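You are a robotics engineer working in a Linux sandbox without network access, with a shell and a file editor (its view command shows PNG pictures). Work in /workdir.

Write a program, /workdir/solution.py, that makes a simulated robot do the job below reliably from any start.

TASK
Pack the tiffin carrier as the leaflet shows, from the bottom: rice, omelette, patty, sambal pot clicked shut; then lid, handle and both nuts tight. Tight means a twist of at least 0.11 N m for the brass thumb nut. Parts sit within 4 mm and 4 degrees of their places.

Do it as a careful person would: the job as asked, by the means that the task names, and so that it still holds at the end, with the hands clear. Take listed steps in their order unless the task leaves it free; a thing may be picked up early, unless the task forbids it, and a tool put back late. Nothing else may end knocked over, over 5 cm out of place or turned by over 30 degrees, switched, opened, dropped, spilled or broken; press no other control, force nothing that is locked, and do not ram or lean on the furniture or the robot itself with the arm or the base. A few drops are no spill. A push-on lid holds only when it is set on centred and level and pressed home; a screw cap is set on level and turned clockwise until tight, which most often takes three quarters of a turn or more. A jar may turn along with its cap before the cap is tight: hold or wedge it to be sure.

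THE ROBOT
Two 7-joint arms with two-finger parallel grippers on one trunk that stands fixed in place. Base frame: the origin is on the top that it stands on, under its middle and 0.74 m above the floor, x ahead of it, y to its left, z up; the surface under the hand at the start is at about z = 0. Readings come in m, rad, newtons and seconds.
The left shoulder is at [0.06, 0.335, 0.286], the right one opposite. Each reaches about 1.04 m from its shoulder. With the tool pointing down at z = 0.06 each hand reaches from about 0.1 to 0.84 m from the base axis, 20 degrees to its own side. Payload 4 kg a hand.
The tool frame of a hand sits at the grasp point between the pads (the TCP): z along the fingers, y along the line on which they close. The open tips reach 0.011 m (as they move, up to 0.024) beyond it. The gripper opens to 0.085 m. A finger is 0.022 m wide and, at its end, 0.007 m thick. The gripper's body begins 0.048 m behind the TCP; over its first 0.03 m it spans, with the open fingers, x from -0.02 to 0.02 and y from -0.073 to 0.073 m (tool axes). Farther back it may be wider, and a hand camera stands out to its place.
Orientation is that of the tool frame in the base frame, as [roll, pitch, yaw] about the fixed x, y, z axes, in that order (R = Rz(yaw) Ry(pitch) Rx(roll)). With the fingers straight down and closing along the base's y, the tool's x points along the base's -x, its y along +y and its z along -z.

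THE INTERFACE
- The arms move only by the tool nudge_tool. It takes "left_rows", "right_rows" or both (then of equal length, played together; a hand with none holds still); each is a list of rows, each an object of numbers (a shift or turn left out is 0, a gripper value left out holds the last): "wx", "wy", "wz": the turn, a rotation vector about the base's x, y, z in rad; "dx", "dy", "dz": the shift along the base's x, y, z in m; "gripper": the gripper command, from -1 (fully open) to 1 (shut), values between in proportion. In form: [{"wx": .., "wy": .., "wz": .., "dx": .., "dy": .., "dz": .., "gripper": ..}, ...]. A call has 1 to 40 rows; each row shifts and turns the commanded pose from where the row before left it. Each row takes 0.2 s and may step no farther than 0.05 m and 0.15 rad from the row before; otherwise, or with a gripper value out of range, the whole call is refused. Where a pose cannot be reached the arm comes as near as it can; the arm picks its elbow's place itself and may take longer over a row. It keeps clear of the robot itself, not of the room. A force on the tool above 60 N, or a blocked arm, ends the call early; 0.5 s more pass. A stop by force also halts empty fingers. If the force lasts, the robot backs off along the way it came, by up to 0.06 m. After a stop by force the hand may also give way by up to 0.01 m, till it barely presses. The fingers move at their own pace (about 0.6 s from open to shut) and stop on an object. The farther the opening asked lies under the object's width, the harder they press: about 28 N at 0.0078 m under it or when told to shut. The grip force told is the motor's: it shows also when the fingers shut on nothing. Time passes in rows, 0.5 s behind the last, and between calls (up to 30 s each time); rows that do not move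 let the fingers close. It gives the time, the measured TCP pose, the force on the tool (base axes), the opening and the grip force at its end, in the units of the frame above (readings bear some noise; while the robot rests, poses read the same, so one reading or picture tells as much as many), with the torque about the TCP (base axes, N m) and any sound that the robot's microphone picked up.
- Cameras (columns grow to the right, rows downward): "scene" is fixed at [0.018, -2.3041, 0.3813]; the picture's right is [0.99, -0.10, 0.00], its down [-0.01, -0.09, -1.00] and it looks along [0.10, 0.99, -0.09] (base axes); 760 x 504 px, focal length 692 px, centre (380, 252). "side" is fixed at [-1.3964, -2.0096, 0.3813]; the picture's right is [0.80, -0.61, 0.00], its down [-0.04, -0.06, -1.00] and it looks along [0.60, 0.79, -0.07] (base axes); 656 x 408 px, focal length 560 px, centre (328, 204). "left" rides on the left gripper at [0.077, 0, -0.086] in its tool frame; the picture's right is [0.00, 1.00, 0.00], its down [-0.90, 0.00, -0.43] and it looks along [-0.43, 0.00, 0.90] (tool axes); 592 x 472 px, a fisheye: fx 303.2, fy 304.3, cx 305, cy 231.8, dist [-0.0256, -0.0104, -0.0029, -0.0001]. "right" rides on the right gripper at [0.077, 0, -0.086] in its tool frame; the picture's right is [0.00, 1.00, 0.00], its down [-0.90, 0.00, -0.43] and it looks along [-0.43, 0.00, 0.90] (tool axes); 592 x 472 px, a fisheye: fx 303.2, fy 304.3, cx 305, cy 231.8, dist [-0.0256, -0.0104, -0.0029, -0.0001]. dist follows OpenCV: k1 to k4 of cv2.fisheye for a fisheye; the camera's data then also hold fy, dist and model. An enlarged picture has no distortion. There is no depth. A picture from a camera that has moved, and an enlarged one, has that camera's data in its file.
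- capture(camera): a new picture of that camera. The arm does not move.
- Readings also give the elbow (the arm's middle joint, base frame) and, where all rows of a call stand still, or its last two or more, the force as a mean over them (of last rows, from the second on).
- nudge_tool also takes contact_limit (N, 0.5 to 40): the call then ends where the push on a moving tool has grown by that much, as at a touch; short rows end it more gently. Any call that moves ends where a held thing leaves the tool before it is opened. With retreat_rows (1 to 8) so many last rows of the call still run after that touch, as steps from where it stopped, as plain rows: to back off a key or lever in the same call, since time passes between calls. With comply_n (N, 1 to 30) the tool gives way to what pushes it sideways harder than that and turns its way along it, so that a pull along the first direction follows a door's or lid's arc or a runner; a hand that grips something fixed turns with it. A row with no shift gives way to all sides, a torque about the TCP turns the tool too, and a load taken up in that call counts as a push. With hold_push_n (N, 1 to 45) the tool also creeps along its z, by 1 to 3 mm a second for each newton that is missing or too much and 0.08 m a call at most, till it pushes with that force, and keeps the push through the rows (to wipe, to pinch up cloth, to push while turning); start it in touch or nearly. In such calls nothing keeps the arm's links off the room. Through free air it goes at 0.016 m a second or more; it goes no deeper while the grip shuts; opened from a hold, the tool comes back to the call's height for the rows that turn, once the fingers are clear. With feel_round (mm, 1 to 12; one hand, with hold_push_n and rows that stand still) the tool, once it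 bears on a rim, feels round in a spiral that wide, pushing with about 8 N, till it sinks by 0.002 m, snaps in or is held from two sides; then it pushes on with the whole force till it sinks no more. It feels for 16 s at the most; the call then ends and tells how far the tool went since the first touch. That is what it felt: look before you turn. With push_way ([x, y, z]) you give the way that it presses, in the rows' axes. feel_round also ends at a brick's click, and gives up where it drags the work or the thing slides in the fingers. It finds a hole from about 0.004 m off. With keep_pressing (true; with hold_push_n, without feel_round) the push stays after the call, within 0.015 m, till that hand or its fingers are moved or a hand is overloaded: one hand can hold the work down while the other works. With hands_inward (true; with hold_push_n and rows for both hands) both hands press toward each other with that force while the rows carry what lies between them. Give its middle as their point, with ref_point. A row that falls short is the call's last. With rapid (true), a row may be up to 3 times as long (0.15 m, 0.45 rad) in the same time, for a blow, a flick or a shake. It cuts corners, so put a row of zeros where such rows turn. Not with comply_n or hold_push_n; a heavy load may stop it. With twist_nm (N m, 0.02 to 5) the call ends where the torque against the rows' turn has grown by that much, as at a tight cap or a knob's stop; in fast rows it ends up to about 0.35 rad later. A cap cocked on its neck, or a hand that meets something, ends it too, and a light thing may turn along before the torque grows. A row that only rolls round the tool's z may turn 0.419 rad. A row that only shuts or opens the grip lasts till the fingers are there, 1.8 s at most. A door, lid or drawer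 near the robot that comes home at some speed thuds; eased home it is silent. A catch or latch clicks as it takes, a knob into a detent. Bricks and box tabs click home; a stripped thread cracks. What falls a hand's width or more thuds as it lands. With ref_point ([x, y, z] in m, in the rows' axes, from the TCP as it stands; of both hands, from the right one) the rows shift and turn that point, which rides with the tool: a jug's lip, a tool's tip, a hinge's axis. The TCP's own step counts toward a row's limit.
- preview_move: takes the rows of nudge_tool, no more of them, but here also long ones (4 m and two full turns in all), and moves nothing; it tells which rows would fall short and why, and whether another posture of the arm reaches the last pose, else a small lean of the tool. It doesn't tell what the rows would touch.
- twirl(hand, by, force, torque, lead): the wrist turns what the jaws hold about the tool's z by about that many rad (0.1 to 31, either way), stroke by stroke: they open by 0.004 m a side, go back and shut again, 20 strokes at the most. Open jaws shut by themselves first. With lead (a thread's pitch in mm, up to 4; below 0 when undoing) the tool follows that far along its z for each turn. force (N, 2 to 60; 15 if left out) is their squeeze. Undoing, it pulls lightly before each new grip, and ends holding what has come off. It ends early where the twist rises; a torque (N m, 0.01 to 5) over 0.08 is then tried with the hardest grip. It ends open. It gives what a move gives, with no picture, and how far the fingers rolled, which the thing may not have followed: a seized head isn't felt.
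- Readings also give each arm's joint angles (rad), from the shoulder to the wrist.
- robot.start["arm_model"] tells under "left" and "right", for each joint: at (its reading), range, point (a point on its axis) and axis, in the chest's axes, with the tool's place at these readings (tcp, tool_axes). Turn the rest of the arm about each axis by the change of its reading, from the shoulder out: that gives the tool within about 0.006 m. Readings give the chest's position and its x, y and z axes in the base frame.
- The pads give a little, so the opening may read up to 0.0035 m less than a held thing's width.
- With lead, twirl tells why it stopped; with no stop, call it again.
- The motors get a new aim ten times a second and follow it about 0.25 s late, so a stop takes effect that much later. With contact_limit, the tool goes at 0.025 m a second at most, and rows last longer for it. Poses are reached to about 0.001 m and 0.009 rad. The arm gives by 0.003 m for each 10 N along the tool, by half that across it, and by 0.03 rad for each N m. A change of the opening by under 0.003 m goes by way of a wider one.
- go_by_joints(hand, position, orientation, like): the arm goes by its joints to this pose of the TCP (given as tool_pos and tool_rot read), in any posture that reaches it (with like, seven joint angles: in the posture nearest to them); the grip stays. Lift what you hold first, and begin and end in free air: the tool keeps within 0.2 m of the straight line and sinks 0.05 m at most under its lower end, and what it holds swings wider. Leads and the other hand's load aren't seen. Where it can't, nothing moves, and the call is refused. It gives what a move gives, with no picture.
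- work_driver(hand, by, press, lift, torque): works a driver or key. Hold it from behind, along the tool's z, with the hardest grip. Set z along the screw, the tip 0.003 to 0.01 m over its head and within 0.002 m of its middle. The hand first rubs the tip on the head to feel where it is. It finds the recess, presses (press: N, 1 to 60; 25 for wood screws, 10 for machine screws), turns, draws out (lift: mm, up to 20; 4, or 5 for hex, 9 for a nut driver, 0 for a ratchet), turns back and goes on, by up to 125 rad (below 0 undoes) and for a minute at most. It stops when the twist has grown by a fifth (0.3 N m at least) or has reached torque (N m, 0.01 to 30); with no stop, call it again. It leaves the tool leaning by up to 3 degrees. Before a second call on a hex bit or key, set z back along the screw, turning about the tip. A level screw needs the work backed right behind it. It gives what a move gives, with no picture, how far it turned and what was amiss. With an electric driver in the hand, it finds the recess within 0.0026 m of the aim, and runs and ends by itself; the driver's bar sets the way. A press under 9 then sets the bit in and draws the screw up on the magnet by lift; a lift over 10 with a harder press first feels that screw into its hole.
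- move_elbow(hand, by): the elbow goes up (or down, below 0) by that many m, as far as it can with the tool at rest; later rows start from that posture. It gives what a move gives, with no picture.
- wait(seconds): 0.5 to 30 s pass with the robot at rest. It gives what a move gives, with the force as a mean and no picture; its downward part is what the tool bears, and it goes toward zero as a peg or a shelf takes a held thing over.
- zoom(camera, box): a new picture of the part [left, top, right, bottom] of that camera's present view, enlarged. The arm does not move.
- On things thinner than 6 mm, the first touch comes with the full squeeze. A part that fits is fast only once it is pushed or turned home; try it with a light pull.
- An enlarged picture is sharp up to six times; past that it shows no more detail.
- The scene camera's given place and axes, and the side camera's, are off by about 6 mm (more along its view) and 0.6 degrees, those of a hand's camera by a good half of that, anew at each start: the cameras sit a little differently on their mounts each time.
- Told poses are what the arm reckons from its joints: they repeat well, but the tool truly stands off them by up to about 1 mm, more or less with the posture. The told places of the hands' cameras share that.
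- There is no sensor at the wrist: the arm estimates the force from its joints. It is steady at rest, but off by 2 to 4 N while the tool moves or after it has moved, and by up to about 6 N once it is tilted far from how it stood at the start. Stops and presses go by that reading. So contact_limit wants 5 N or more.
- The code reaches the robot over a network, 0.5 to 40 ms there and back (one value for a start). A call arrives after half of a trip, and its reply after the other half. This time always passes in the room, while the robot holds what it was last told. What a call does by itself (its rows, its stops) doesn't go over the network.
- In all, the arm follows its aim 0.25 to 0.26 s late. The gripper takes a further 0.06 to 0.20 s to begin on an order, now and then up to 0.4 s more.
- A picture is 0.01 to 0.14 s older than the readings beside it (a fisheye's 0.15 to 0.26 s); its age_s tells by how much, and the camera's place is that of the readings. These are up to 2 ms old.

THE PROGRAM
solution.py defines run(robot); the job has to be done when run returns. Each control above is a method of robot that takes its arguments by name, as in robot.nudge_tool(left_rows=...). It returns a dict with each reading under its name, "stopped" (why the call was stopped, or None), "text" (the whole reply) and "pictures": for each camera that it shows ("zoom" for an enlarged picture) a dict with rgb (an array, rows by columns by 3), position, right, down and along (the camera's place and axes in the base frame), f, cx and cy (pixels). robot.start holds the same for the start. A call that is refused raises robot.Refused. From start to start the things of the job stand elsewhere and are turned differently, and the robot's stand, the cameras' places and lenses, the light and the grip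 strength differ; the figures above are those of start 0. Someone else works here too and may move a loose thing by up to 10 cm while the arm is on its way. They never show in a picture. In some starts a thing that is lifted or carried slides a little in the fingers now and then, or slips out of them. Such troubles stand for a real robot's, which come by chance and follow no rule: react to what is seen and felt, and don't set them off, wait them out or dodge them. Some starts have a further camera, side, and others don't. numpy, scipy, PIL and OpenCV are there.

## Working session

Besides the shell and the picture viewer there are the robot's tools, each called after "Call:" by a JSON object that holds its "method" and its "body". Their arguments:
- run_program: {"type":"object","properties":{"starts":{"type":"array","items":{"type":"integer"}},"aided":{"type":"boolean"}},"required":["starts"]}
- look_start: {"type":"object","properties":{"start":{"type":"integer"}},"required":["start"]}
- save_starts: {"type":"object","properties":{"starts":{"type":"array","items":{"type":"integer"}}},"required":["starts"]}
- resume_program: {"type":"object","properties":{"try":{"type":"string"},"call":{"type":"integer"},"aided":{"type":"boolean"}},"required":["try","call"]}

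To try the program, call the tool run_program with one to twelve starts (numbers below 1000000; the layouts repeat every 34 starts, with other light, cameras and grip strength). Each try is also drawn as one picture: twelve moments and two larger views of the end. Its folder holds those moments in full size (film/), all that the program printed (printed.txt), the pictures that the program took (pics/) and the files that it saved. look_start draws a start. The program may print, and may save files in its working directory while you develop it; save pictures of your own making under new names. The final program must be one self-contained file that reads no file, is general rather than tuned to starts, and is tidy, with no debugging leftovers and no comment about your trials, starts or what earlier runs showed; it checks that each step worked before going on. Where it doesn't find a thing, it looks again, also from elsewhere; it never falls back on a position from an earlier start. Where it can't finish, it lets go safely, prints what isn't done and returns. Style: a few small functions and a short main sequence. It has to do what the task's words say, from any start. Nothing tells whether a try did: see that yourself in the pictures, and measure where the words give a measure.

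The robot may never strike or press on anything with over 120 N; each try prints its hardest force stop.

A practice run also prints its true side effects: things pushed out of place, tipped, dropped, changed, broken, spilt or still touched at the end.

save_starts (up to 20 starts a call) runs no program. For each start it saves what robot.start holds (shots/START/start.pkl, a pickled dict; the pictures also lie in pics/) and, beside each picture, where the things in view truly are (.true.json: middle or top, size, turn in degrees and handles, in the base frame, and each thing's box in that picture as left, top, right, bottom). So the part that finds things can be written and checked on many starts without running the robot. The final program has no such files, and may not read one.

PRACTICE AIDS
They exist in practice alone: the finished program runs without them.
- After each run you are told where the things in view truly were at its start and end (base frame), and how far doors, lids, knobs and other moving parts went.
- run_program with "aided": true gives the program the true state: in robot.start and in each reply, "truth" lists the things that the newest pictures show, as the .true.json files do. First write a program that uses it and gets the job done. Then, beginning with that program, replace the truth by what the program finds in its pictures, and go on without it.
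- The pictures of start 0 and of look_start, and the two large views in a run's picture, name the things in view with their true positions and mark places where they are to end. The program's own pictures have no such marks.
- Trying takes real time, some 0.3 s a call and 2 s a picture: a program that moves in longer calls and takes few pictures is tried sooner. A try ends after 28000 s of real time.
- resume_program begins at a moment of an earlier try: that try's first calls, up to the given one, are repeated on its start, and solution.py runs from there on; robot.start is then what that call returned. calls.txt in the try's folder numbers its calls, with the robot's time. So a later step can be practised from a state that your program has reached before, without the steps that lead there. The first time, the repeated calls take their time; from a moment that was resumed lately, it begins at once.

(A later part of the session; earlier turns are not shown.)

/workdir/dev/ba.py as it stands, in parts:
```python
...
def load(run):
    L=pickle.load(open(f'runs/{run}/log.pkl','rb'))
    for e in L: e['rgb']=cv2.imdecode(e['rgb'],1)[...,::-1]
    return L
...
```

```bash
cd /workdir && cat src/75_handle.py src/80_job.py; cat dev/ex12.py; cat dev/build.sh
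```

```text
# ---------------------------------------------------------------- looking closely, gripping, fastening

OVERSHOOT, SEAT_TOLERANCE = 0.006, 0.005
TIGHT = 0.16


def close_view(arm, part, margin):
    view = arm.look(part.middle, part.size + margin)
    return view.smoothed(part.middle, 0.0025) if part.kind.is_soft else view


def reaches(kind):
    return (2, 1.5, 1, 1) if kind.is_soft else (2, 1.5, 1, 0.7, 0.5)


def locate(arm, kind, guesses, span=9, screens=()):
    """The pose of a resting part within so many mm of the guesses; one that is not upright needs better proof."""
    view = close_view(arm, Part(kind, guesses[0]), span * MM)
    view = replace(view, screens=[*view.screens, *screens])

    def attempt(low, high, give):
        group = [guess for guess in guesses if low < guess[2, 2] <= high]
        slack = (3, 3, 2, 8, 8, 0) if give else (3, 3, 0.7, 1.5, 1.5, 0 if kind.is_round else 4)
        return search([view], kind.outline, group, lattice((span, span, 0), 1), slack, reaches(kind)) if group else (None, 0)

    found, overturned, tipped = attempt(0.93, 2, kind is NUT), attempt(-2, -0.93, kind is NUT), attempt(-0.93, 0.93, True)
    if overturned[1] > min(found[1] + 0.05, 0.65):
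        found = overturned
    place, score = tipped if tipped[1] > found[1] + 0.12 else found
    if score < kind.proof:
        raise Missing(f"the {kind.name} is not where it was")
    return place


def locate_rod(arm, sight, tip):
    arm.move(sight)
    for span in (8, 20):
        place, score = search([arm.look(tip, (span + 12) * MM)], tip_outline, [pose(tip)],
                              lattice((span, span, 0), 0.3), (2, 2, 0.5, 0, 0, 0), (0.5, 0.4, 0.3, 0.2), tries=4)
        if score > 0.4:
            return place[:3, 3]
    raise Missing("the carrier is not where it was")


def check_grip(arm, kind):
    if not arm.is_holding or abs(arm.width - kind.span * MM) > (0.006 if kind.is_soft else 0.0025):
        raise Missing(f"the fingers have no proper hold on the {kind.name}")


def hold_seen(arm, kind, hold):
    """How the part really sits between the fingers."""
    place = arm.tool @ inverse(hold)
    view = close_view(arm, Part(kind, place), 0.008)
    check_grip(arm, kind)
    guesses = [arm.tool @ turn(y=pitch) @ inverse(hold) @ turn(z=yaw)
               for pitch in ((0,) if kind.is_soft else (0, 0.05, -0.05, 0.1, -0.1))
               for yaw in ((0,) if kind.is_round else (0, 0.04, -0.04))]
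    slack = (2, 0.5, 2, 0, 0, 0) if kind.is_soft else (2, 0.5, 2, 1, 2, 0 if kind.is_round else 2)
    near = fit([view], kind.outline, place, slack, (3, *reaches(kind)))
    far = search([view], kind.outline, guesses, lattice((6, 0, 8), 1) @ arm.tool[:3, :3].T, slack, reaches(kind))
    place, score = far if far[1] > near[1] + 0.03 else near
    if score < 0.3:
        raise Trouble(f"the {kind.name} does not show between the fingers")
    return inverse(place) @ arm.tool


def move_in(arm, grip):
    """Brings the open fingers round a part, along their own direction."""
    arm.settle(grip @ BACK)
    arm.move(grip, 0.005, contact_limit=9)
    arm.settle(grip)


def squeeze(arm, kind):
    """Grips a hard part fully, and food just firmly enough to carry it."""
    for width in kind.span * MM - np.arange(0.0018, 0.008, 0.0005) if kind.is_soft else ():
        arm.set_grip(width + 0.0052)
        arm.set_grip(width)
        if arm.reading("grip_force") > 3.0:
            break
    if not kind.is_soft:
        arm.set_grip(0.0)
    check_grip(arm, kind)


def lower(arm, kind, goal):
    """Brings the held part down to its rest, food without pressing it."""
    if kind.is_soft:
        arm.move(shift(z=0.0015) @ goal, 0.005)
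    else:
        arm.feel(shift(z=-OVERSHOOT) @ goal)
    if kind in FILLINGS:
        arm.settle(at_height(goal, arm.tool[2, 3]))


def line_up(arm, kind, hold, tool, place, height):
    """Brings the held part exactly over a place, its foot at this height; returns the hold and the goal."""
    arm.move(at_height(tool, height + hold[2, 3]), 0.008, contact_limit=9)
    hold = hold_seen(arm, kind, hold)
    tool = aligned(kind, place, hold, tool)
    if lean(tool) > 0.3:
        raise Trouble(f"the {kind.name} has turned in the fingers")
    arm.settle(at_height(tool, height + hold[2, 3]))
    return hold, tool


def thread(arm, kind, hold):
    """Lets the rods into the holes, and sees that they have not pushed the part askew."""
    arm.feel(shift(z=-0.011) @ arm.tool)
    change = difference(inverse(hold_seen(arm, kind, hold)), inverse(hold))
    if np.linalg.norm(change[3:5]) > 0.06:
        raise Trouble(f"the {kind.name} has caught on a rod")


def click_shut(arm):
    """Presses the pot lid home, feeling for the rim if it does not click at once."""
    arm.nudge(np.zeros(6), 6, hold_push_n=20, may_stop=True)
    if "snap" not in arm.sounds:
        arm.nudge(np.zeros(6), 6, hold_push_n=25, feel_round=3, may_stop=True)
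    if "snap" not in arm.sounds:
        raise Trouble("the pot lid did not click")


def screw_down(arm):
    """Turns the nut between the fingers, a stroke at a time, until it takes the full twist."""
    stop = None
    for _ in range(20):
        arm.roll_to(-1.5)
        arm.settle(plumb(arm.tool))
        if stop := arm.act("twirl", may_stop=True, hand=arm.hand, by=2.8, force=20, torque=TIGHT, lead=1.0):
            break
    if "torque asked for" not in str(stop):
        raise Trouble(f"the nut did not tighten: {stop or 'it turns freely'}")


# ---------------------------------------------------------------- the job

PLAINEST_FIRST = [TIN, LID, HANDLE, OMELETTE, PATTY, POT, NUT, FRAME, RICE, POT_LID]
MEETING = shift(0.42, 0, 0.4) @ turn(y=-0.3)
ATTEMPTS = 8


@dataclass
class Load:
    """A part in a hand: the tool's pose in the part's frame, and where the tool took it up."""
    arm: Arm
    part: Part
    hold: np.ndarray
    origin: np.ndarray


class Job:
    def __init__(self, robot):
        self.arms = [Arm(robot, hand) for hand in HANDS]
        self.scene = Scene(find_board([arm.view(arm.lens) for arm in self.arms]))
        self.load = None
        self.lookout = None     # the arm, part and pose of a trip to the carrier that is not yet finished

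    # ---- moving about

    def other(self, arm):
        return self.arms[arm is self.arms[0]]

    def station(self, arm, point):
        """A pose high over the worktop, with the camera on the inner side."""
        return Planner(self.scene).aloft(arm, pose(point) @ turn(z=arm.side * np.pi / 2) @ FINGERS_DOWN)

    def travel(self, arm, goal):
        """Rises into free air and swings to a pose there."""
        planner = Planner(self.scene)
        for tool in planner.way_up(arm, arm.tool):
            arm.move(tool, 0.04)
        for tool in planner.way_round(arm, goal):
            arm.swing(tool)

    def park(self, arm):
        spot = self.station(arm, self.scene.berth(arm.side))
        if gap(arm.tool, spot) > 0.02 or arm.tool[2, 3] < TRAVEL_HEIGHT:
            self.travel(arm, spot)

    def park_both(self):
        for arm in self.arms:
            self.park(arm)

    def go_to(self, arm, tool, width=None):
        """Clears the other arm away, swings over a pose and comes down to it."""
        self.park(self.other(arm))
        if np.any(abs(difference(tool, arm.tool)) > 20 * GRAIN):
            raised, aloft = Planner(self.scene).way_up(arm, tool)
            self.travel(arm, aloft)
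            arm.move(raised)
        arm.move(tool, width=width)
        if width is not None and abs(arm.width - width) > 0.002:
            arm.set_grip(width)

    # ---- finding the things

    def calibrate(self):
        for arm in self.arms:
            arm.calibrate()

    def overview(self, x, y):
        views, (left, right) = [], self.arms
        for arm, reach in ((right, 0.44), (left, 0.14), (left, 0.36), (right, 0.16)):
            self.travel(arm, self.station(arm, apply(self.scene.board, (x, arm.side * (reach + y), 0.41))))
            views.append(arm.look())
        return views

    def survey(self):
        """Looks over the whole worktop, and again from elsewhere while anything is missing."""
        scene, views = self.scene, []
        kinds = sorted(scene.to_pack + [FRAME] * (not scene.stack), key=PLAINEST_FIRST.index)
        for x, y in ((0.02, 0), (-0.06, 0.06)):
            views += self.overview(x, y)
            scene.board = fit(views, board_outline, scene.board, (10, 10, 0, 0, 0, 2), (6, 4, 3, 2))[0]
            scene.leaflet = find_leaflet(views, scene.board)
            if scene.stack:
                scene.frame.place = scene.find_carrier(views)
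            parts = scene.find(kinds, views)
            if len(parts) == len(kinds) and not scene.misses:
                break
        scene.loose = [part for part in parts if part.kind is not FRAME]
        scene.frame = next((part for part in parts if part.kind is FRAME), scene.frame)
        if scene.frame is None:
            raise Trouble("the frame is not to be seen")

    def next_part(self):
        scene, kind = self.scene, self.scene.to_pack[0]
        parts = [part for part in scene.loose if part.kind is kind]
        if not parts:
            raise Trouble(f"the {kind.name} is not to be seen")
        return min(parts, key=lambda part: (not scene.is_on_carrier(part),
                                            apply(inverse(scene.board), part.middle)[1] < 0, part.middle[0]))

    def sight_carrier(self, sights):
        """Measures where the carrier stands: by what a filling is to rest on, or else by the tips of the rods."""
        scene, load = self.scene, self.load
        if load.part.kind in FILLINGS:
            base, place = scene.stack[-1].kind, scene.frame.place @ scene.stack[-1].place
            load.arm.move(sights[0])
            found = locate(load.arm, base, [place], screens=load_box(load.part.kind, load.hold))
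            scene.follow([place[:3, 3]], [found[:3, 3]])
        else:
            tips = scene.rod_tips()
            scene.follow(tips, [locate_rod(load.arm, sight, tip) for sight, tip in zip(sights, tips)])

    # ---- carrying the things

    def grasp(self, arm, part, hold, tool):
        """Finds a part again from close by and grips it; False if it takes a new plan."""
        planner = Planner(self.scene, part)
        self.go_to(arm, tool @ BACK, part.kind.span * MM + planner.opening)
        part.place = locate(arm, part.kind, self.scene.postures(part))
        grip = aligned(part.kind, part.place, hold, tool)
        if np.any(abs(difference(grip, tool)) > 25 * GRAIN) or planner.merit(arm, grip, hold, planner.opening) == -np.inf:
            return False
        move_in(arm, grip)
        squeeze(arm, part.kind)
        return True

    def lift(self, arm, part, hold):
        self.load = Load(arm, part, hold, arm.tool)
        for tool in (shift(z=0.012) @ arm.tool, arm.tool @ BACK):
            arm.move(tool, 0.01)
        check_grip(arm, part.kind)

    def release(self):
        load, self.load = self.load, None
        load.part.place = load.arm.tool @ inverse(load.hold)
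        load.arm.set_grip(load.part.kind.span * MM + NARROW_GAP)
        load.arm.move(load.arm.tool @ BACK, 0.015)

    def set_down(self, spot):
        arm, part = self.load.arm, self.load.part
        self.go_to(arm, shift(z=0.05) @ spot @ BACK)
        if not any(arm.feel(tool, 0.008) for tool in (spot @ BACK, shift(z=0.012) @ spot)):
            lower(arm, part.kind, spot)
        self.release()
        part.place = self.scene.resting(part.kind, part.middle, heading(part.place))[0]

    def hand_over(self, spot):
        """Turns the held part over: the other hand takes it from the far side, with its fingers crosswise."""
        load, kind = self.load, self.load.part.kind
        giver, taker, hold = load.arm, self.other(load.arm), hold_on(kind)
        self.travel(giver, MEETING @ turn(x=giver.side * np.pi / 2))
        place = giver.tool @ inverse(hold_seen(giver, kind, load.hold))
        grip = aligned(kind, place, hold, MEETING @ turn(x=taker.side * np.pi / 2) @ turn(z=-taker.side * np.pi / 2))
        self.travel(taker, grip @ BACK @ BACK @ BACK)
        taker.set_grip(kind.span * MM + WIDE_GAP)
        taker.move(grip @ BACK)
        move_in(taker, grip)
        squeeze(taker, kind)
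        self.load = Load(taker, load.part, hold, spot)
        giver.set_grip(kind.span * MM + WIDE_GAP)
        for arm in (giver, taker):
            arm.move(arm.tool @ BACK @ BACK, 0.015)
        self.load.hold = hold_seen(taker, kind, hold)

    def fetch(self, part):
        """Takes a part in a hold that suits its seat, by way of a free spot if need be."""
        for _ in range(ATTEMPTS):
            arm, hold, tool, spot = Planner(self.scene, part).plan(self.arms)
            try:
                if not self.grasp(arm, part, hold, tool):
                    continue
            except Missing:
                self.scene.misses.append(replace(part))
                raise
            self.lift(arm, part, hold)
            if spot is None:
                return
            if is_for_handover(hold):
                self.hand_over(spot)
            self.set_down(spot)
        raise Trouble(f"the {part.kind.name} could not be taken up")

    def carry_over(self):
        """Brings the held part over the carrier and sights it; returns the tool's rough pose at the seat."""
        load, planner = self.load, Planner(self.scene, self.load.part)
        seating = planner.seating(load.arm, load.hold)
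        if seating is None:
            raise Trouble(f"the {load.arm.hand} arm has no way to the carrier")
        tool, sights, _ = seating
        self.lookout = load.arm, load.part, at_height(tool, sights[0][2, 3])
        self.go_to(load.arm, planner.way_up(load.arm, sights[0])[0])
        load.hold = hold_seen(load.arm, load.part.kind, load.hold)
        self.sight_carrier(sights)
        return tool

    def mount(self, tool):
        """Lowers the held part onto its seat, lets go and looks where it sits."""
        load, seat, rod_top = self.load, self.scene.seat, self.scene.rod_tips()[0][2]
        arm, kind = load.arm, load.part.kind
        first_touch = seat[2, 3] + 0.008 if kind.holes is None else rod_top - kind.holes * MM
        for height in (rod_top + SIGHT_GAP, first_touch + 0.004):
            load.hold, tool = line_up(arm, kind, load.hold, tool, seat, height)
        if kind in (TIN, HANDLE):
            thread(arm, kind, load.hold)
        lower(arm, kind, tool)
        if kind is POT_LID:
            click_shut(arm)
        elif abs(arm.tool[2, 3] - tool[2, 3]) > SEAT_TOLERANCE:
            raise Trouble(f"the {kind.name} does not come to its seat")
        self.release()
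        load.part.place = locate(arm, kind, [at_height(load.part.place, seat[2, 3])])

    def tighten(self, nut):
        """Screws a nut down and sees that it has come to the handle."""
        arm, hold = self.lookout[0], hold_on(NUT)
        grip = aligned(NUT, upright(nut.place), hold, arm.tool)
        self.go_to(arm, grip @ BACK, NUT.span * MM + NARROW_GAP)
        move_in(arm, grip)
        screw_down(arm)
        start = at_height(plumb(arm.tool) @ inverse(hold), self.scene.seat[2, 3])
        arm.move(arm.tool @ BACK, 0.015)
        nut.place = locate(arm, NUT, down_the_thread(start))
        if nut.place[2, 3] > start[2, 3] - 0.003:
            raise Trouble("the nut has seized above the handle")

    def is_seated(self, part):
        if part.kind is POT_LID:
            return self.scene.is_on_carrier(part) and any("snap" in arm.sounds for arm in self.arms)
        tolerance = 0.0025 if part.kind.holes is None else 0.004
        return gap(part.place, self.scene.seat) < tolerance and not is_upside_down(part.place)

    def pack_next(self):
        """Brings the next part to its seat and fastens it, if it is a nut."""
        part = self.next_part()
        for _ in range(ATTEMPTS):
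            if self.is_seated(part):
                if part.kind is NUT:
                    self.tighten(part)
                self.scene.add_to_stack(part)
                self.lookout = None
                return
            self.fetch(part)
            self.mount(self.carry_over())
        raise Trouble(f"the {part.kind.name} does not stay on its seat")

    # ---- when something goes wrong

    def let_go(self):
        """Frees fingers that grip anything but the load, and sets a load that is still held back on the worktop."""
        for arm in self.arms:
            arm.act("wait", seconds=0.5)
            is_carrier = self.load is not None and self.load.arm is arm
            if arm.is_holding != is_carrier:
                arm.set_grip(arm.width + NARROW_GAP)
                self.load = None if is_carrier else self.load
        if self.load:
            self.set_down(self.load.origin)

    def find_on_carrier(self):
        """Looks whether the part that was on its way there is on the carrier now."""
        (arm, part, tool), scene = self.lookout, self.scene
        self.go_to(arm, tool, OPEN)
        guesses = down_the_thread(scene.seat) if part.kind is NUT else either_way_up(part.kind, [scene.seat])
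        try:
            place = locate(arm, part.kind, guesses, 24 if part.kind in FILLINGS else 5)
        except Missing:
            return False
        if part.kind in FILLINGS and gap(place, scene.seat) > (TIN_INSIDE - part.kind.radius) * MM:
            return False
        part.place = place
        scene.loose = [other for other in scene.loose if other is not part] + [part]
        return True

    def recover(self):
        """Looks for the part on the carrier, unless such a look has just misled; else looks at everything anew."""
        self.let_go()
        misses = self.scene.misses
        was_misled = misses and self.scene.is_on_carrier(misses[-1]) and misses.pop()
        if was_misled or not (self.lookout and self.find_on_carrier()):
            self.park_both()
            self.survey()

    def insist(self, step):
        """Does a step; after any trouble it looks at everything anew and tries again."""
        for attempt in range(ATTEMPTS):
            try:
                if attempt:
                    self.recover()
                return step()
            except Trouble as trouble:
                print(f"Trouble: {trouble}")
                self.scene.mishaps += [arm.tool for arm in self.arms]
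        raise Trouble("too many attempts")

    def withdraw(self):
        for step in (self.let_go, self.park_both):
            try:
                step()
            except Trouble as trouble:
                print(f"The hands may not be clear: {trouble}")


def run(robot):
    job = Job(robot)
    try:
        job.insist(job.calibrate)
        job.insist(job.survey)
        while job.scene.to_pack:
            job.insist(job.pack_next)
        print("The carrier is packed and both nuts are tight.")
    except Trouble:
        print("Not done:", ", ".join(kind.name for kind in job.scene.to_pack))
    job.withdraw()

ATTEMPTS=5
DROPPED=set(); RNG=None
def _drop(job):
    load=job.load; k=load.part.kind; stage=len(job.scene.stack)
    if stage in DROPPED: return
    DROPPED.add(stage)
    if RNG.random()>{TIN:.2,NUT:.5}.get(k,.75): return
    arm=load.arm; pl=Planner(job.scene,load.part); s=pl.seating(arm,load.hold)
    if s is None: return
    job.park(job.other(arm))
    for t in pl.way_up(arm,arm.tool): arm.move(t,.04)
    a=arm.tool; b=pl.way_up(arm,s[1][0])[1]; d=(b-a)[:3,3]; u=RNG.uniform(0,1)
    arm.swing(pl.aloft(arm,shift(*d*u)@a))
    v=unit(d)*RNG.uniform(0,.02); row=dict(dx=v[0],dy=v[1],wz=RNG.uniform(-.08,.08))
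    arm.act('nudge_tool',may_stop=True,**{arm.hand+'_rows':[row]*2+[dict(row,gripper=max(-1,1-2*(arm.width+.012)/OPEN))]*3})
    say('DROP',k.name,'u %.2f'%u,arm.tool[:3,3]*1e3)
    raise Trouble('dropped on purpose')
hook(Job,'carry_over',before=_drop)
def main(robot):
    global RNG
    RNG=np.random.default_rng(int(abs(robot.start['left_tool_pos'][0])*1e6+robot.start['pictures']['left']['rgb'].sum())%2**31)
    job=Job(robot); job.insist(job.calibrate); job.insist(job.survey); sc=job.scene
    while sc.to_pack:
        try: job.insist(job.pack_next)
        except Trouble:
            k,x,z=ORDER[len(sc.stack)]; print('Not done:',k.name)
            if k not in SMALL: break
            job.withdraw(); job.lookout=None; sc.mishaps,sc.misses=[],[]
            for _ in range(1+(k is POT)): k,x,z=ORDER[len(sc.stack)]; sc.stack.append(Part(k,shift(x*MM,0,z*MM)))
            if sc.to_pack: job.insist(job.survey)
    job.withdraw()
#!/bin/bash
# build.sh experiment.py : src + harness + experiment
cd /workdir; cat src/*.py dev/harness.py "$@" > solution.py; python -m py_compile solution.py && wc -l solution.py
```

```bash
cd /workdir && cp -r src src_016 && cat dev/harness.py | head -120; ls runs | grep 016; for d in runs/016_start*; do echo "== $d"; grep -E "DROP|Trouble|Not done" $d/out.txt | grep -v "dropped on purpose" | cut -c1-130; done
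```

```text
# ======== development harness
import pickle, sys, time, traceback
np.set_printoptions(precision=2,suppress=True,linewidth=200)
NAMES={TIN:'enamel tin',LID:'enamel lid',OMELETTE:'spring onion omelette',NUT:'brass thumb nut',PATTY:'potato patty',POT:'sambal pot',RICE:'rice mound',POT_LID:'sambal pot lid',FRAME:'tiffin frame',HANDLE:'carrying handle'}
class Spy:
    def __init__(s,robot):
        s.r=robot; s.start=robot.start; s.Refused=robot.Refused; s.log=[]; s.last=robot.start; s.n=0; s.seen=[]
        s.keep('start',{},robot.start)
    def keep(s,name,k,r):
        e={a:b for a,b in r.items() if a!='pictures'}; e['wall']=time.time(); s.log.append((name,k,e)); s.seen=r.get('truth') or s.seen
        if 'left_tool_pos' in r: s.last=r
        if r.get('heard') or (r.get('stopped') and 'as much as was asked' not in r['stopped']): say('  !',name,r.get('heard',''),(r.get('stopped') or '')[:230])
    def __getattr__(s,name):
        f=getattr(s.r,name)
        def g(**k):
            s.n+=1
            try: r=f(**k)
            except s.Refused as e:
                s.log.append((name,k,{'refused':str(e)})); raise
            s.keep(name,k,r); return r
        return g
SPY=None; VIEWS=[]; NOTES=[]
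def say(*a): print(f"[{SPY.n} {SPY.last['t']:.0f}s]" if SPY else '',*a,flush=True)
def perr(p): return np.r_[p[:3,3]*1e3,np.degrees(Rotation.from_matrix(p[:3,:3]).as_rotvec())]
def tnear(kind,p):
    c=[t for t in SPY.seen if t['name']==NAMES[kind]]
    return min(c,key=lambda t:np.linalg.norm(np.array(t['centre'])-p)) if c else None
def versus(kind,place):
    m=Part(kind,place).middle; t=tnear(kind,m); s='at %s tilt %.1f'%(place[:3,3]*1e3,np.degrees(np.arccos(min(1,place[2,2]))))
    if t: s+=' | err %s foot %.0f tilt %s'%((m-t['centre'])[:2]*1e3,t['foot_top_z'][0]*1e3,t.get('tilt'))+('' if kind.is_round else ' dyaw %.1f'%((np.degrees(heading(place))-t['yaw']+90)%180-90))
    return s
def hook(owner,name,before=None,after=None):
    f=globals()[name] if owner is None else getattr(owner,name)
    def g(*a,**k):
        if before: before(*a,**k)
        try: r=f(*a,**k)
        except Missing:
            if name in('locate','locate_rod'): say('  MISSING',name,'%.2f'%SC[0],SC[1][:3,3]*1e3)
            raise
        if after: after(r,*a,**k)
        return r
    if owner is None: globals()[name]=g
    else: setattr(owner,name,g)
SC=[0,None]
def _s(r,views,outline,guesses,*a,**k): SC[:]=r[1],r[0]; NOTES.append((SPY.n,guesses[0],r[0],r[1]))
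hook(None,'search',after=_s)
def _v(v,arm,*a,**k): VIEWS.append((SPY.n,SPY.seen,dict(v.picture,rgb=cv2.imencode('.png',v.picture['rgb'][...,::-1])[1]),v.camera,v.tool,v.screens,arm.hand,arm.mount))
hook(Arm,'look',after=_v)
hook(None,'locate',after=lambda r,arm,kind,g,*a,**k:say('  locate',kind.name,'%.2f'%SC[0],versus(kind,r),'moved %.1f'%(gap(r,g[0])*1e3)))
def _rod(r,arm,sight,tip):
    t=tnear(FRAME,tip); e=''
    if t:
        T=apply(pose((*t['centre'][:2],.23))@turn(z=np.radians(t['yaw'])),[(.066,0,0),(-.066,0,0)]); e=min(r-T,key=np.linalg.norm)*1e3
    say('  rod %.2f'%SC[0],(r-tip)*1e3,'err',e)
hook(None,'locate_rod',after=_rod)
hook(None,'hold_seen',after=lambda r,arm,kind,hold:say('  hold %.2f'%SC[0],perr(hold@inverse(r)),versus(kind,arm.tool@inverse(r)),'g %.1f'%arm.reading('grip_force')))
hook(None,'squeeze',after=lambda r,arm,kind:say('  squeeze w %.1f g %.1f'%(arm.width*1e3,arm.reading('grip_force'))))
hook(None,'lower',after=lambda r,arm,kind,goal:say('  lower %.1f'%((arm.tool[2,3]-goal[2,3])*1e3),'F',arm.reading('wrist_force'),'off',difference(arm.tool,goal)[:2]*1e3,'stop' if arm.readings['stopped'] else ''))
hook(Planner,'plan',after=lambda r,s,*a:say(' plan',s.part.kind.name,r[0].hand,'lean %.0f'%np.degrees(lean(r[2])),'relay' if r[3] is not None else ''))
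hook(Job,'pack_next',before=lambda s:say('PACK',s.scene.to_pack[0].name),after=lambda r,s:say(' seated',perr(s.scene.stack[-1].place)))
hook(Job,'find_on_carrier',after=lambda r,s:say(' on carrier?',r,'%.2f'%SC[0]))
hook(Job,'set_down',before=lambda s,spot:say(' set down',spot[:3,3]*1e3))
def _sv(r,s):
    say('survey',len(s.scene.loose),'board',perr(s.scene.board)[[0,1,5]],'frame',perr(s.scene.frame.place)[[0,1,5]])
hook(Job,'survey',after=_sv)
def _act(r,arm,control,*a,**k):
    if control=='twirl': say('  twirl',arm.tool[:3,3]*1e3,'lean %.1f'%np.degrees(lean(arm.tool)),'j7 %.2f'%arm.reading('joint angles')[6],arm.readings.get('fingers rolled'),arm.readings.get('strokes'))
hook(Arm,'act',after=_act)
_run=run
def run(robot):
    global SPY
    out=open('out.txt','w'); old=sys.stdout; sys.stdout=out; t0=time.time(); SPY=Spy(robot)
    try: globals().get('main',_run)(SPY)
    except Exception: traceback.print_exc(file=out); traceback.print_exc(file=old,limit=-1)
    sys.stdout=old; out.close(); L=open('out.txt').read().split('\n')
    print('real %.0f s, robot %.0f s, calls %d, cpu %.0f, seated %d'%(time.time()-t0,SPY.last['t'],SPY.n,time.process_time(),sum(' seated ' in l for l in L)),[l[9:60] for l in L if l.startswith(('Trouble','Not done','The hands'))][:4])
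    pickle.dump(SPY.log,open('spy.pkl','wb')); pickle.dump(VIEWS,open('views.pkl','wb')); pickle.dump(NOTES,open('notes.pkl','wb'))
016_start1
016_start11
016_start14
016_start16
016_start19
016_start21
016_start25
016_start27
016_start32
016_start4
016_start6
016_start8
== runs/016_start1
[145 271s] DROP rice u 0.98 [286.6 276.9 329.4]
Trouble: there is no way to take hold of the rice
Trouble: there is no way to take hold of the rice
Trouble: the rice is not where it was
Trouble: there is no way to take hold of the rice
Not done: rice
Trouble: the tin does not come to its seat
Trouble: the tin does not come to its seat
Trouble: the tin does not come to its seat
Trouble: the tin does not come to its seat
Trouble: the tin does not come to its seat
Not done: tin
== runs/016_start11
[89 179s] DROP rice u 0.93 [ 286.5 -196.1  330.3]
Trouble: there is no way to take hold of the rice
Trouble: there is no way to take hold of the rice
Trouble: there is no way to take hold of the rice
Trouble: there is no way to take hold of the rice
Not done: rice
[200 419s] DROP tin u 0.41 [193.4 -86.9 329.9]
Trouble: the tin is not where it was
Trouble: the tin is not where it was
[391 771s] DROP omelette u 0.90 [ 271.6 -146.4  330. ]
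Trouble: the omelette is not to be seen
Trouble: the omelette is not to be seen
Trouble: the omelette is not to be seen
Trouble: the omelette is not to be seen
Not done: omelette
Trouble: the tin is not where it was
[616 1224s] DROP tin u 0.43 [196.3 -43.1 330.5]
[704 1398s] DROP patty u 0.59 [ 263.1 -285.6  330.1]
[868 1649s] DROP pot lid u 0.40 [ 306.6 -399.2  330.1]
[958 1802s] DROP lid u 0.59 [225.3   9.8 330.2]
== runs/016_start14
Trouble: stopped in row 1 (left hand): the held thing left the tool; the commanded pose is now the measured one
[324 554s] DROP patty u 0.63 [331.2  -4.4 329.8]
Trouble: stopped (left hand): the held thing left the tool; the commanded pose is now the measured one
[540 908s] DROP pot lid u 0.33 [278.4 -30.5 329.9]
[617 1029s] DROP lid u 0.57 [299.7 311.5 330.2]
[717 1187s] DROP handle u 0.88 [150.7 138.3 329.9]
Trouble: there is no way to take hold of the handle
Trouble: there is no way to take hold of the handle
Trouble: there is no way to take hold of the handle
Trouble: there is no way to take hold of the handle
Not done: handle
== runs/016_start16
[37 82s] DROP tin u 0.74 [ 308.8 -213.8  329.9]
[159 292s] DROP rice u 0.96 [ 341.9 -211.3  329.4]
Trouble: there is no way to take hold of the rice
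Trouble: there is no way to take hold of the rice
Trouble: there is no way to take hold of the rice
Trouble: there is no way to take hold of the rice
Not done: rice
[313 588s] DROP omelette u 0.49 [322.2 -10.  330. ]
[390 714s] DROP tin u 0.24 [ 268.6 -478.2  329.7]
[500 920s] DROP patty u 0.27 [ 357.1 -552.5  329.7]
[613 1103s] DROP sambal pot u 0.45 [ 339.9 -308.3  329.9]
[678 1208s] DROP pot lid u 0.46 [ 392.1 -258.9  330.2]
[752 1330s] DROP lid u 0.03 [457.4 165.1 330.3]
[828 1441s] DROP handle u 0.67 [ 244.4 -197.   330.2]
[910 1570s] DROP nut u 0.52 [ 281.8 -365.3  330.5]
== runs/016_start19
[38 74s] DROP tin u 0.96 [132.6 108.8 330.2]
[147 287s] DROP rice u 0.38 [362. 295. 330.]
Trouble: the fingers have no proper hold on the tin
[347 610s] DROP omelette u 0.64 [282.   95.9 329.8]
Trouble: stopped in row 9 (right hand): the force on the tool passed its limit at 96 N (the readings are from after the stop); the
[502 880s] DROP patty u 0.24 [ 411.2 -343.1  329.8]
[673 1145s] DROP pot lid u 0.04 [ 433.7 -423.1  330.3]
[749 1271s] DROP lid u 0.02 [508.4 395.6 329.5]
[863 1438s] DROP nut u 0.39 [235.7 -16.3 330.8]
Trouble: the fingers have no proper hold on the nut
== runs/016_start21
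[205 350s] DROP omelette u 0.54 [280.   39.4 329.9]
[329 560s] DROP patty u 0.29 [ 300.3 -201.2  330.1]
[463 780s] DROP sambal pot u 0.51 [303.7 -70.7 330.4]
Trouble: the left arm fell short
[577 1013s] DROP pot lid u 0.95 [233.5  24.7 329.4]
Trouble: there is no way to take hold of the pot lid
Trouble: there is no way to take hold of the pot lid
Trouble: there is no way to take hold of the pot lid
Trouble: there is no way to take hold of the pot lid
Not done: pot lid
Trouble: the lid does not come to its seat
Trouble: the lid does not come to its seat
Trouble: the lid does not come to its seat
Trouble: the lid does not come to its seat
Trouble: the lid does not come to its seat
Not done: lid
== runs/016_start25
[58 118s] DROP tin u 0.98 [484.9 134.  329.8]
Trouble: stopped in row 3 (left hand): the held thing left the tool; the commanded pose is now the measured one
Trouble: the fingers have no proper hold on the rice
Trouble: the fingers have no proper hold on the rice
[281 588s] DROP rice u 0.79 [279.9 183.6 330.2]
Trouble: there is no way to take hold of the rice
Not done: rice
[590 1139s] DROP pot lid u 0.78 [354.5  92.5 330. ]
Trouble: there is no way to take hold of the pot lid
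Trouble: there is no way to take hold of the pot lid
Trouble: the pot lid is not where it was
Trouble: there is no way to take hold of the pot lid
Not done: pot lid
[719 1395s] DROP lid u 0.20 [407.6 513.5 329.5]
[787 1511s] DROP handle u 0.90 [261.  164.4 330. ]
Trouble: the handle is not to be seen
Trouble: the handle is not to be seen
Trouble: the handle is not to be seen
Trouble: the handle is not to be seen
Not done: handle
== runs/016_start27
[141 265s] DROP tin u 0.69 [256.6 290.1 330.1]
[225 420s] DROP omelette u 0.04 [350.6 538.4 329.5]
[342 624s] DROP patty u 0.93 [338.9 169.4 329.7]
Trouble: the patty is not to be seen
Trouble: the patty is not to be seen
Trouble: the patty is not to be seen
Trouble: the patty is not to be seen
Not done: patty
[553 1010s] DROP sambal pot u 0.17 [323.  -85.3 330.2]
[625 1138s] DROP pot lid u 0.06 [424.1 -81.3 330.3]
[699 1260s] DROP lid u 0.60 [305.5 377.8 330.2]
[790 1405s] DROP handle u 0.41 [283.9 278.4 330.1]
== runs/016_start32
[120 222s] DROP rice u 0.96 [ 281.9 -150.   329.7]
Trouble: there is no way to take hold of the rice
Trouble: there is no way to take hold of the rice
Trouble: the rice is not where it was
Trouble: there is no way to take hold of the rice
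Not done: rice
[320 642s] DROP omelette u 0.97 [ 239.  -201.2  330. ]
Trouble: the omelette is not to be seen
Trouble: the omelette is not to be seen
Trouble: the omelette is not to be seen
Trouble: the omelette is not to be seen
Not done: omelette
[513 1024s] DROP tin u 0.21 [218.1  -9.1 330.1]
Trouble: the tin is not where it was
[640 1250s] DROP patty u 0.72 [ 268.8 -141.4  330. ]
Trouble: the patty is not to be seen
Trouble: the patty is not to be seen
Trouble: the patty is not to be seen
Trouble: the patty is not to be seen
Not done: patty
[866 1668s] DROP sambal pot u 0.96 [ 274.5 -144.3  330.2]
Trouble: the sambal pot is not to be seen
Trouble: the sambal pot is not to be seen
Trouble: the sambal pot is not to be seen
Trouble: the sambal pot is not to be seen
Not done: sambal pot
[1038 1945s] DROP lid u 0.60 [311.7  82.  330. ]
[1148 2106s] DROP nut u 0.17 [ 275.2 -508.4  329.9]
Trouble: stopped in row 4 (right hand): the held thing left the tool; the commanded pose is now the measured one
== runs/016_start4
Trouble: stopped in row 2 (left hand): the held thing left the tool; the commanded pose is now the measured one
Trouble: the rice is not where it was
Trouble: the fingers have no proper hold on the rice
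[249 506s] DROP rice u 0.16 [388.3 406.1 330.1]
[403 778s] DROP omelette u 0.56 [291.6  93.2 329.8]
[477 910s] DROP tin u 0.53 [128.5  65.1 330.2]
Trouble: there is no way to take hold of the tin
Trouble: there is no way to take hold of the tin
Trouble: there is no way to take hold of the tin
Trouble: there is no way to take hold of the tin
Not done: tin
== runs/016_start6
[118 202s] DROP rice u 0.82 [331.9 101.4 329.5]
Trouble: there is no way to take hold of the rice
Trouble: there is no way to take hold of the rice
Trouble: there is no way to take hold of the rice
Trouble: there is no way to take hold of the rice
Not done: rice
[228 457s] DROP tin u 0.35 [386.8 196.  330.6]
[313 612s] DROP omelette u 0.80 [308.4  58.9 330. ]
Trouble: stopped in row 7 (right hand): the held thing left the tool; the commanded pose is now the measured one
Trouble: stopped (right hand): the held thing left the tool; the commanded pose is now the measured one
[582 1065s] DROP sambal pot u 0.14 [ 487.  -311.5  331.1]
Trouble: stopped (right hand): the held thing left the tool; the commanded pose is now the measured one
[740 1328s] DROP lid u 0.55 [284.3 185.  330.2]
Trouble: stopped in row 3 (left hand): the held thing left the tool; the commanded pose is now the measured one
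== runs/016_start8
[41 72s] DROP tin u 0.07 [228.   82.1 330. ]
[123 216s] DROP rice u 0.23 [344.2 294.9 329.6]
[297 500s] DROP omelette u 0.75 [283.5  24.7 330. ]
Trouble: the omelette is not to be seen
Trouble: the omelette is not to be seen
Trouble: the omelette is not to be seen
Trouble: the omelette is not to be seen
Not done: omelette
Trouble: the tin does not come to its seat
Trouble: the tin does not come to its seat
Trouble: the tin does not come to its seat
Trouble: the tin does not come to its seat
Trouble: the tin does not come to its seat
Not done: tin
```

```bash
cd /workdir && grep -n "96 N" -B14 -A22 runs/016_start19/out.txt | cut -c1-260; cat dev/calls.py; cat dev/show.py
```

```text
75-[321 564s]   hold 0.74 [-0.01  0.02  0.06  0.   -0.02 -0.07] at [276.31   9.44 188.25] tilt 0.3 | err [0.41 0.5 ] foot 189 tilt 0 dyaw 0.2 g 27.0
76-[322 571s]   lower -0.7 F [-1.3, -2.2, 0.0] off [0.29 0.13] stop
77-[326 574s]   locate tin 0.80 at [276.38   9.22  54.3 ] tilt 0.1 | err [0.35 0.23] foot 55 tilt 0 dyaw 0.3 moved 0.1
78-[326 574s]  seated [-0.07 -0.33 46.34 -0.32 -0.08 -0.18]
79-[326 574s] PACK omelette
80-[326 574s]  plan omelette left lean 0 
81-[333 586s]   locate omelette 0.53 at [300.47 460.82   7.91] tilt 0.1 | err [-0.54 -0.18] foot 8 tilt 0 moved 2.7
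82-[342 600s]   squeeze w 54.8 g 5.9
83-[347 610s]   ! nudge_tool thud 
84-[347 610s] DROP omelette u 0.64 [282.   95.9 329.8]
85-Trouble: dropped on purpose
86-[366 642s] survey 10 board [338.32  10.18  -0.15] frame [275.85   9.04 105.43]
87-[366 642s] PACK omelette
88-[366 642s]  plan omelette right lean 0 
89:[369 661s]   ! nudge_tool  stopped in row 9 (right hand): the force on the tool passed its limit at 96 N (the readings are from after the stop); the commanded pose is now the measured one
90:Trouble: stopped in row 9 (right hand): the force on the tool passed its limit at 96 N (the readings are from after the stop); the commanded pose is now the measured one
91-[390 694s] survey 10 board [338.23   9.96  -0.17] frame [275.85   9.04 105.43]
92-[390 694s] PACK omelette
93-[390 694s]  plan omelette right lean 0 
94-[395 714s]   locate omelette 0.52 at [281.75 120.87   7.93] tilt 0.2 | err [-0.25 -0.16] foot 8 tilt 0 moved 0.7
95-[406 730s]   squeeze w 54.8 g 4.1
96-[412 738s]   hold 0.92 [-0.18  0.04  0.21 -0.    0.   -0.11] at [276.2    9.99 304.24] tilt 0.4 | err [0.25 0.03] foot 305 tilt 0 g 3.6
97-[415 740s]   locate tin 0.78 at [276.98   7.88  54.48] tilt 0.1 | err [-0.01 -0.09] foot 55 tilt 0 dyaw 0.2 moved 1.5
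98-[417 741s]   hold 0.93 [-0.08 -0.01  0.1   0.   -0.    0.  ] at [276.64   8.66 255.14] tilt 0.4 | err [-0.31 -0.31] foot 256 tilt 0 g 3.6
99-[422 752s]   hold 0.93 [-0.07  0.    0.04  0.06  0.    0.  ] at [277.03   6.86  70.39] tilt 0.1 | err [ 0.03 -0.12] foot 71 tilt 0 g 4.0
100-[425 755s]   lower 1.5 F [-0.8, -0.5, -0.1] off [-0.36 -0.15] 
101-[429 759s]   locate omelette 0.95 at [276.89   7.94  58.89] tilt 0.3 | err [-0.11 -0.01] foot 59 tilt 0 moved 0.3
102-[429 759s]  seated [  0.    -0.24  50.93   0.1    0.28 119.83]
103-[429 759s] PACK tin
104-[429 759s]  plan tin left lean 5 
105-[439 782s]   locate tin 0.82 at [ 136.55 -177.68    4.1 ] tilt 5.1 | err [0.51 0.28] foot -4 tilt 5 dyaw 0.1 moved 1.0
106-[445 791s]   squeeze w 3.6 g 27.2
107-[453 802s]   hold 0.68 [ 1.05 -0.29 -7.5   0.16  0.    0.73] at [307.24 169.48 277.03] tilt 0.5 | err [0.38 0.62] foot 277 tilt 1 dyaw 0.1 g 27.5
108-[456 804s]   rod 0.79 [-0.04  0.95  0.03] err [-0.18  0.26 -0.15]
109-[459 808s]   rod 0.69 [-0.55  0.97 -0.01] err [0.27 0.53 0.09]
110-[462 812s]   hold 0.73 [-0.19  0.25  0.23  0.06  0.19 -0.06] at [277.43   8.49 254.57] tilt 0.5 | err [-0.38  0.6 ] foot 255 tilt 1 dyaw 0.1 g 26.8
111-[468 820s]   hold 0.78 [-0.07  0.06 -0.06  0.07  0.09  0.07] at [276.89   8.95 199.69] tilt 0.3 | err [-0.06  0.05] foot 200 tilt 0 dyaw -0.3 g 27.6
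112-[472 823s]   hold 0.71 [ 0.03  0.02  0.02  0.02 -0.04 -0.05] at [276.63   8.6  188.65] tilt 0.3 | err [-0.28  0.68] foot 189 tilt 0 dyaw 0.1 g 27.7
import sys,pickle,numpy as np
np.set_printoptions(precision=1,suppress=True,linewidth=200)
L=pickle.load(open(f'runs/{sys.argv[1]}/spy.pkl','rb'))
for spec in sys.argv[2:]:
  a,b=map(int,spec.split('-')); print('--')
  for i in range(a,min(b+1,len(L))):
    n,k,e=L[i]; h=k.get('hand') or ('left' if 'left_rows' in k else 'right' if 'right_rows' in k else None)
    s=f'{i} {n} '
    rows=k.get('left_rows') or k.get('right_rows')
    if rows: s+='%d rows %s %s%s '%(len(rows),np.array([sum(r.get(x,0) for r in rows) for x in('dx','dy','dz')])*1e3,np.degrees([sum(r.get(x,0) for r in rows) for x in('wx','wy','wz')]),' grip %.1f'%((1-rows[0]['gripper'])*42.6) if 'gripper' in rows[0] else '')+str({x:y for x,y in k.items() if 'rows' not in x} or '')
    if n=='go_by_joints': s+=str(np.array(k['position'])*1e3)+' like '+str(np.round(k['like'],2).tolist())
    if h and 't' in e: s+=' -> t%.1f %s %s %s w%.1f g%.1f F%s'%(e['t'],h[0],np.array(e[h+'_tool_pos'])*1e3,np.degrees(e[h+'_tool_rot']),e[h+'_width']*1e3,e[h+'_grip_force'],np.array(e[h+'_wrist_force']))+(' J'+str(np.round(e[h+'_joint angles'],2).tolist()) if n=='go_by_joints' or '-j' in sys.argv[0:1] else '')
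    print(s,(e.get('stopped') or '')[:90],e.get('heard',''),e.get('refused',''),[l[:160] for l in e.get('text','').split('\n') if n=='nudge_tool' and not l.startswith(('left_','right_','chest','t:','left joints allow','right joints allow','truth','stopped','heard'))] or '')
exec(open('dev/geo2.py').read())
ims=[]
for spec in sys.argv[2:]:
    run,kind,ns=spec.split(':'); ns=list(map(int,ns.split(','))); V=runviews(run,ns); N=notes(run)
    for n in ns:
        v=V[n]; im=draw(v,globals()[kind].outline,N[n][1],r=1.5) if kind and n in N else bgr(v); cv2.putText(im,f'{run[4:]} {n}'+(' %.2f'%N[n][2] if n in N else ''),(5,22),0,.7,(0,255,255),2); ims.append(im)
mont(ims,int(sys.argv[1]),sc=min(1,1500/int(sys.argv[1])/600))
```

```bash
cd /workdir && python dev/calls.py 016_start19 364-372 390-396 | cut -c1-420; python - <<'E'
import pickle,numpy as np
L=pickle.load(open('runs/016_start19/spy.pkl','rb'))
for i in (366,367,368,369):
    e=L[i][2]; print(i,L[i][0],[ (h,np.round(e[h+'_tool_pos'],3).tolist(),np.round(e[h+'_joint angles'],2).tolist(),np.round(e[h+'_elbow'],3).tolist()) for h in('left','right')] if 't' in e else '')
for i in (366,365,370,390):
    for t in L[i][2].get('truth',[]):
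        if t['name'] in('tiffin frame','spring onion omelette'): print(i,t['name'],t['centre'],t.get('yaw'))
E
```

```text
--
364 go_by_joints [ 357.4 -149.9  410. ] like [0.56, 0.08, 0.0, 1.44, 0.0, 1.62, 1.01] -> t641.4 r [ 357.7 -149.3  410.2] [-179.9    0.    89.8] w12.8 g0.1 F[ 0.3 -1.   0.3] J[0.49, 0.08, -0.05, 1.44, 0.0, 1.62, 1.02]    
365 wait     
366 capture     
367 go_by_joints [339.6 495.2 380. ] like [-0.52, 0.03, 0.0, 1.6, 0.0, 1.52, 2.09] -> t655.6 l [340.1 495.3 379.6] [-180.     0.   -90.1] w76.0 g0.2 F[ 0.  -2.1 -0.4] J[-0.14, 0.02, 0.41, 1.61, -0.01, 1.52, 2.12]    
368 go_by_joints [280.9 120.8 330. ] like [1.12, 0.47, 0.0, 1.17, -0.0, 1.5, 0.1] -> t659.0 r [281.2 121.2 330.1] [-179.9    0.1   70.3] w12.8 g0.1 F[-0.1 -2.1  0.2] J[1.08, 0.47, -0.05, 1.17, 0.02, 1.5, 0.1]    
369 nudge_tool 9 rows [  -0.3   -0.4 -246. ] [ 0.1 -0.1 -0.3] grip 71.7  -> t661.3 r [285.5 128.  145.5] [-179.6    2.1   69.9] w72.0 g0.1 F[ 1.4 -0.6  0.1] stopped in row 9 (right hand): the force on the tool passed its limit at 96 N (the reading   ['stops so far: 1, the hardest at 96 N']
370 wait     
371 wait     
372 nudge_tool 5 rows [  0.    0.  184.4] [0. 0. 0.]  -> t665.6 r [285.5 127.7 328.9] [-179.8    0.5   69.8] w72.0 g0.1 F[ 0.1 -1.4  0.2]    ['stops so far: 1, the hardest at 96 N']
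--
390 capture     
391 go_by_joints [339.6 495.  380. ] like [-0.52, 0.03, 0.0, 1.6, 0.0, 1.52, 2.09] -> t708.3 l [340.2 494.8 379.5] [179.9   0.  -89.9] w76.0 g0.0 F[-1.  -1.3 -2.9] J[-0.12, 0.02, 0.43, 1.61, -0.01, 1.52, 2.12]    
392 go_by_joints [281.1 120.9 330. ] like [1.12, 0.47, 0.0, 1.16, -0.0, 1.5, 0.45] -> t710.8 r [281.7 121.3 329.6] [179.9   0.1  89.9] w72.0 g0.1 F[-0.1 -2.   2.1] J[1.09, 0.47, -0.04, 1.18, 0.02, 1.5, 0.44]    
393 nudge_tool 9 rows [  -0.6   -0.4 -245.4] [0.1 0.1 0.1] grip 71.7  -> t713.1 r [280.1 121.2  84.2] [-180.     0.1   89.9] w72.0 g0.1 F[ 0.4 -1.1  1.5]    ['stops so far: 1, the hardest at 96 N']
394 wait     
395 zoom     
396 nudge_tool 2 rows [1. 0. 0.] [0. 0. 0.]  -> t716.5 r [280.9 120.6  84.5] [179.9   0.1  89.9] w72.0 g0.0 F[ 0.5 -0.7  1.3]    ['stops so far: 1, the hardest at 96 N']
366 capture 
367 go_by_joints [('left', [0.34, 0.495, 0.38], [-0.14, 0.02, 0.41, 1.61, -0.01, 1.52, 2.12], [0.069, 0.337, 0.706]), ('right', [0.358, -0.149, 0.41], [0.49, 0.08, -0.05, 1.44, 0.0, 1.62, 1.02], [0.093, -0.318, 0.705])]
368 go_by_joints [('left', [0.34, 0.495, 0.38], [-0.13, 0.02, 0.41, 1.61, -0.0, 1.52, 2.12], [0.068, 0.337, 0.707]), ('right', [0.281, 0.121, 0.33], [1.08, 0.47, -0.05, 1.17, 0.02, 1.5, 0.1], [0.154, -0.165, 0.661])]
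369 nudge_tool [('left', [0.34, 0.495, 0.38], [-0.14, 0.02, 0.41, 1.61, -0.0, 1.52, 2.12], [0.068, 0.337, 0.707]), ('right', [0.286, 0.128, 0.146], [1.08, 0.65, -0.04, 1.48, 0.03, 1.05, 0.09], [0.184, -0.107, 0.621])]
366 tiffin frame [0.277, 0.009, 0.119] -75.0
366 spring onion omelette [0.282, 0.121, 0.017] -157.0
365 tiffin frame [0.277, 0.009, 0.119] -75.0
365 spring onion omelette [0.282, 0.121, 0.017] -157.0
370 tiffin frame [0.277, 0.009, 0.119] -75.0
370 spring onion omelette [0.282, 0.121, 0.017] -157.0
390 tiffin frame [0.277, 0.009, 0.119] -75.0
390 spring onion omelette [0.282, 0.121, 0.017] -157.0
```

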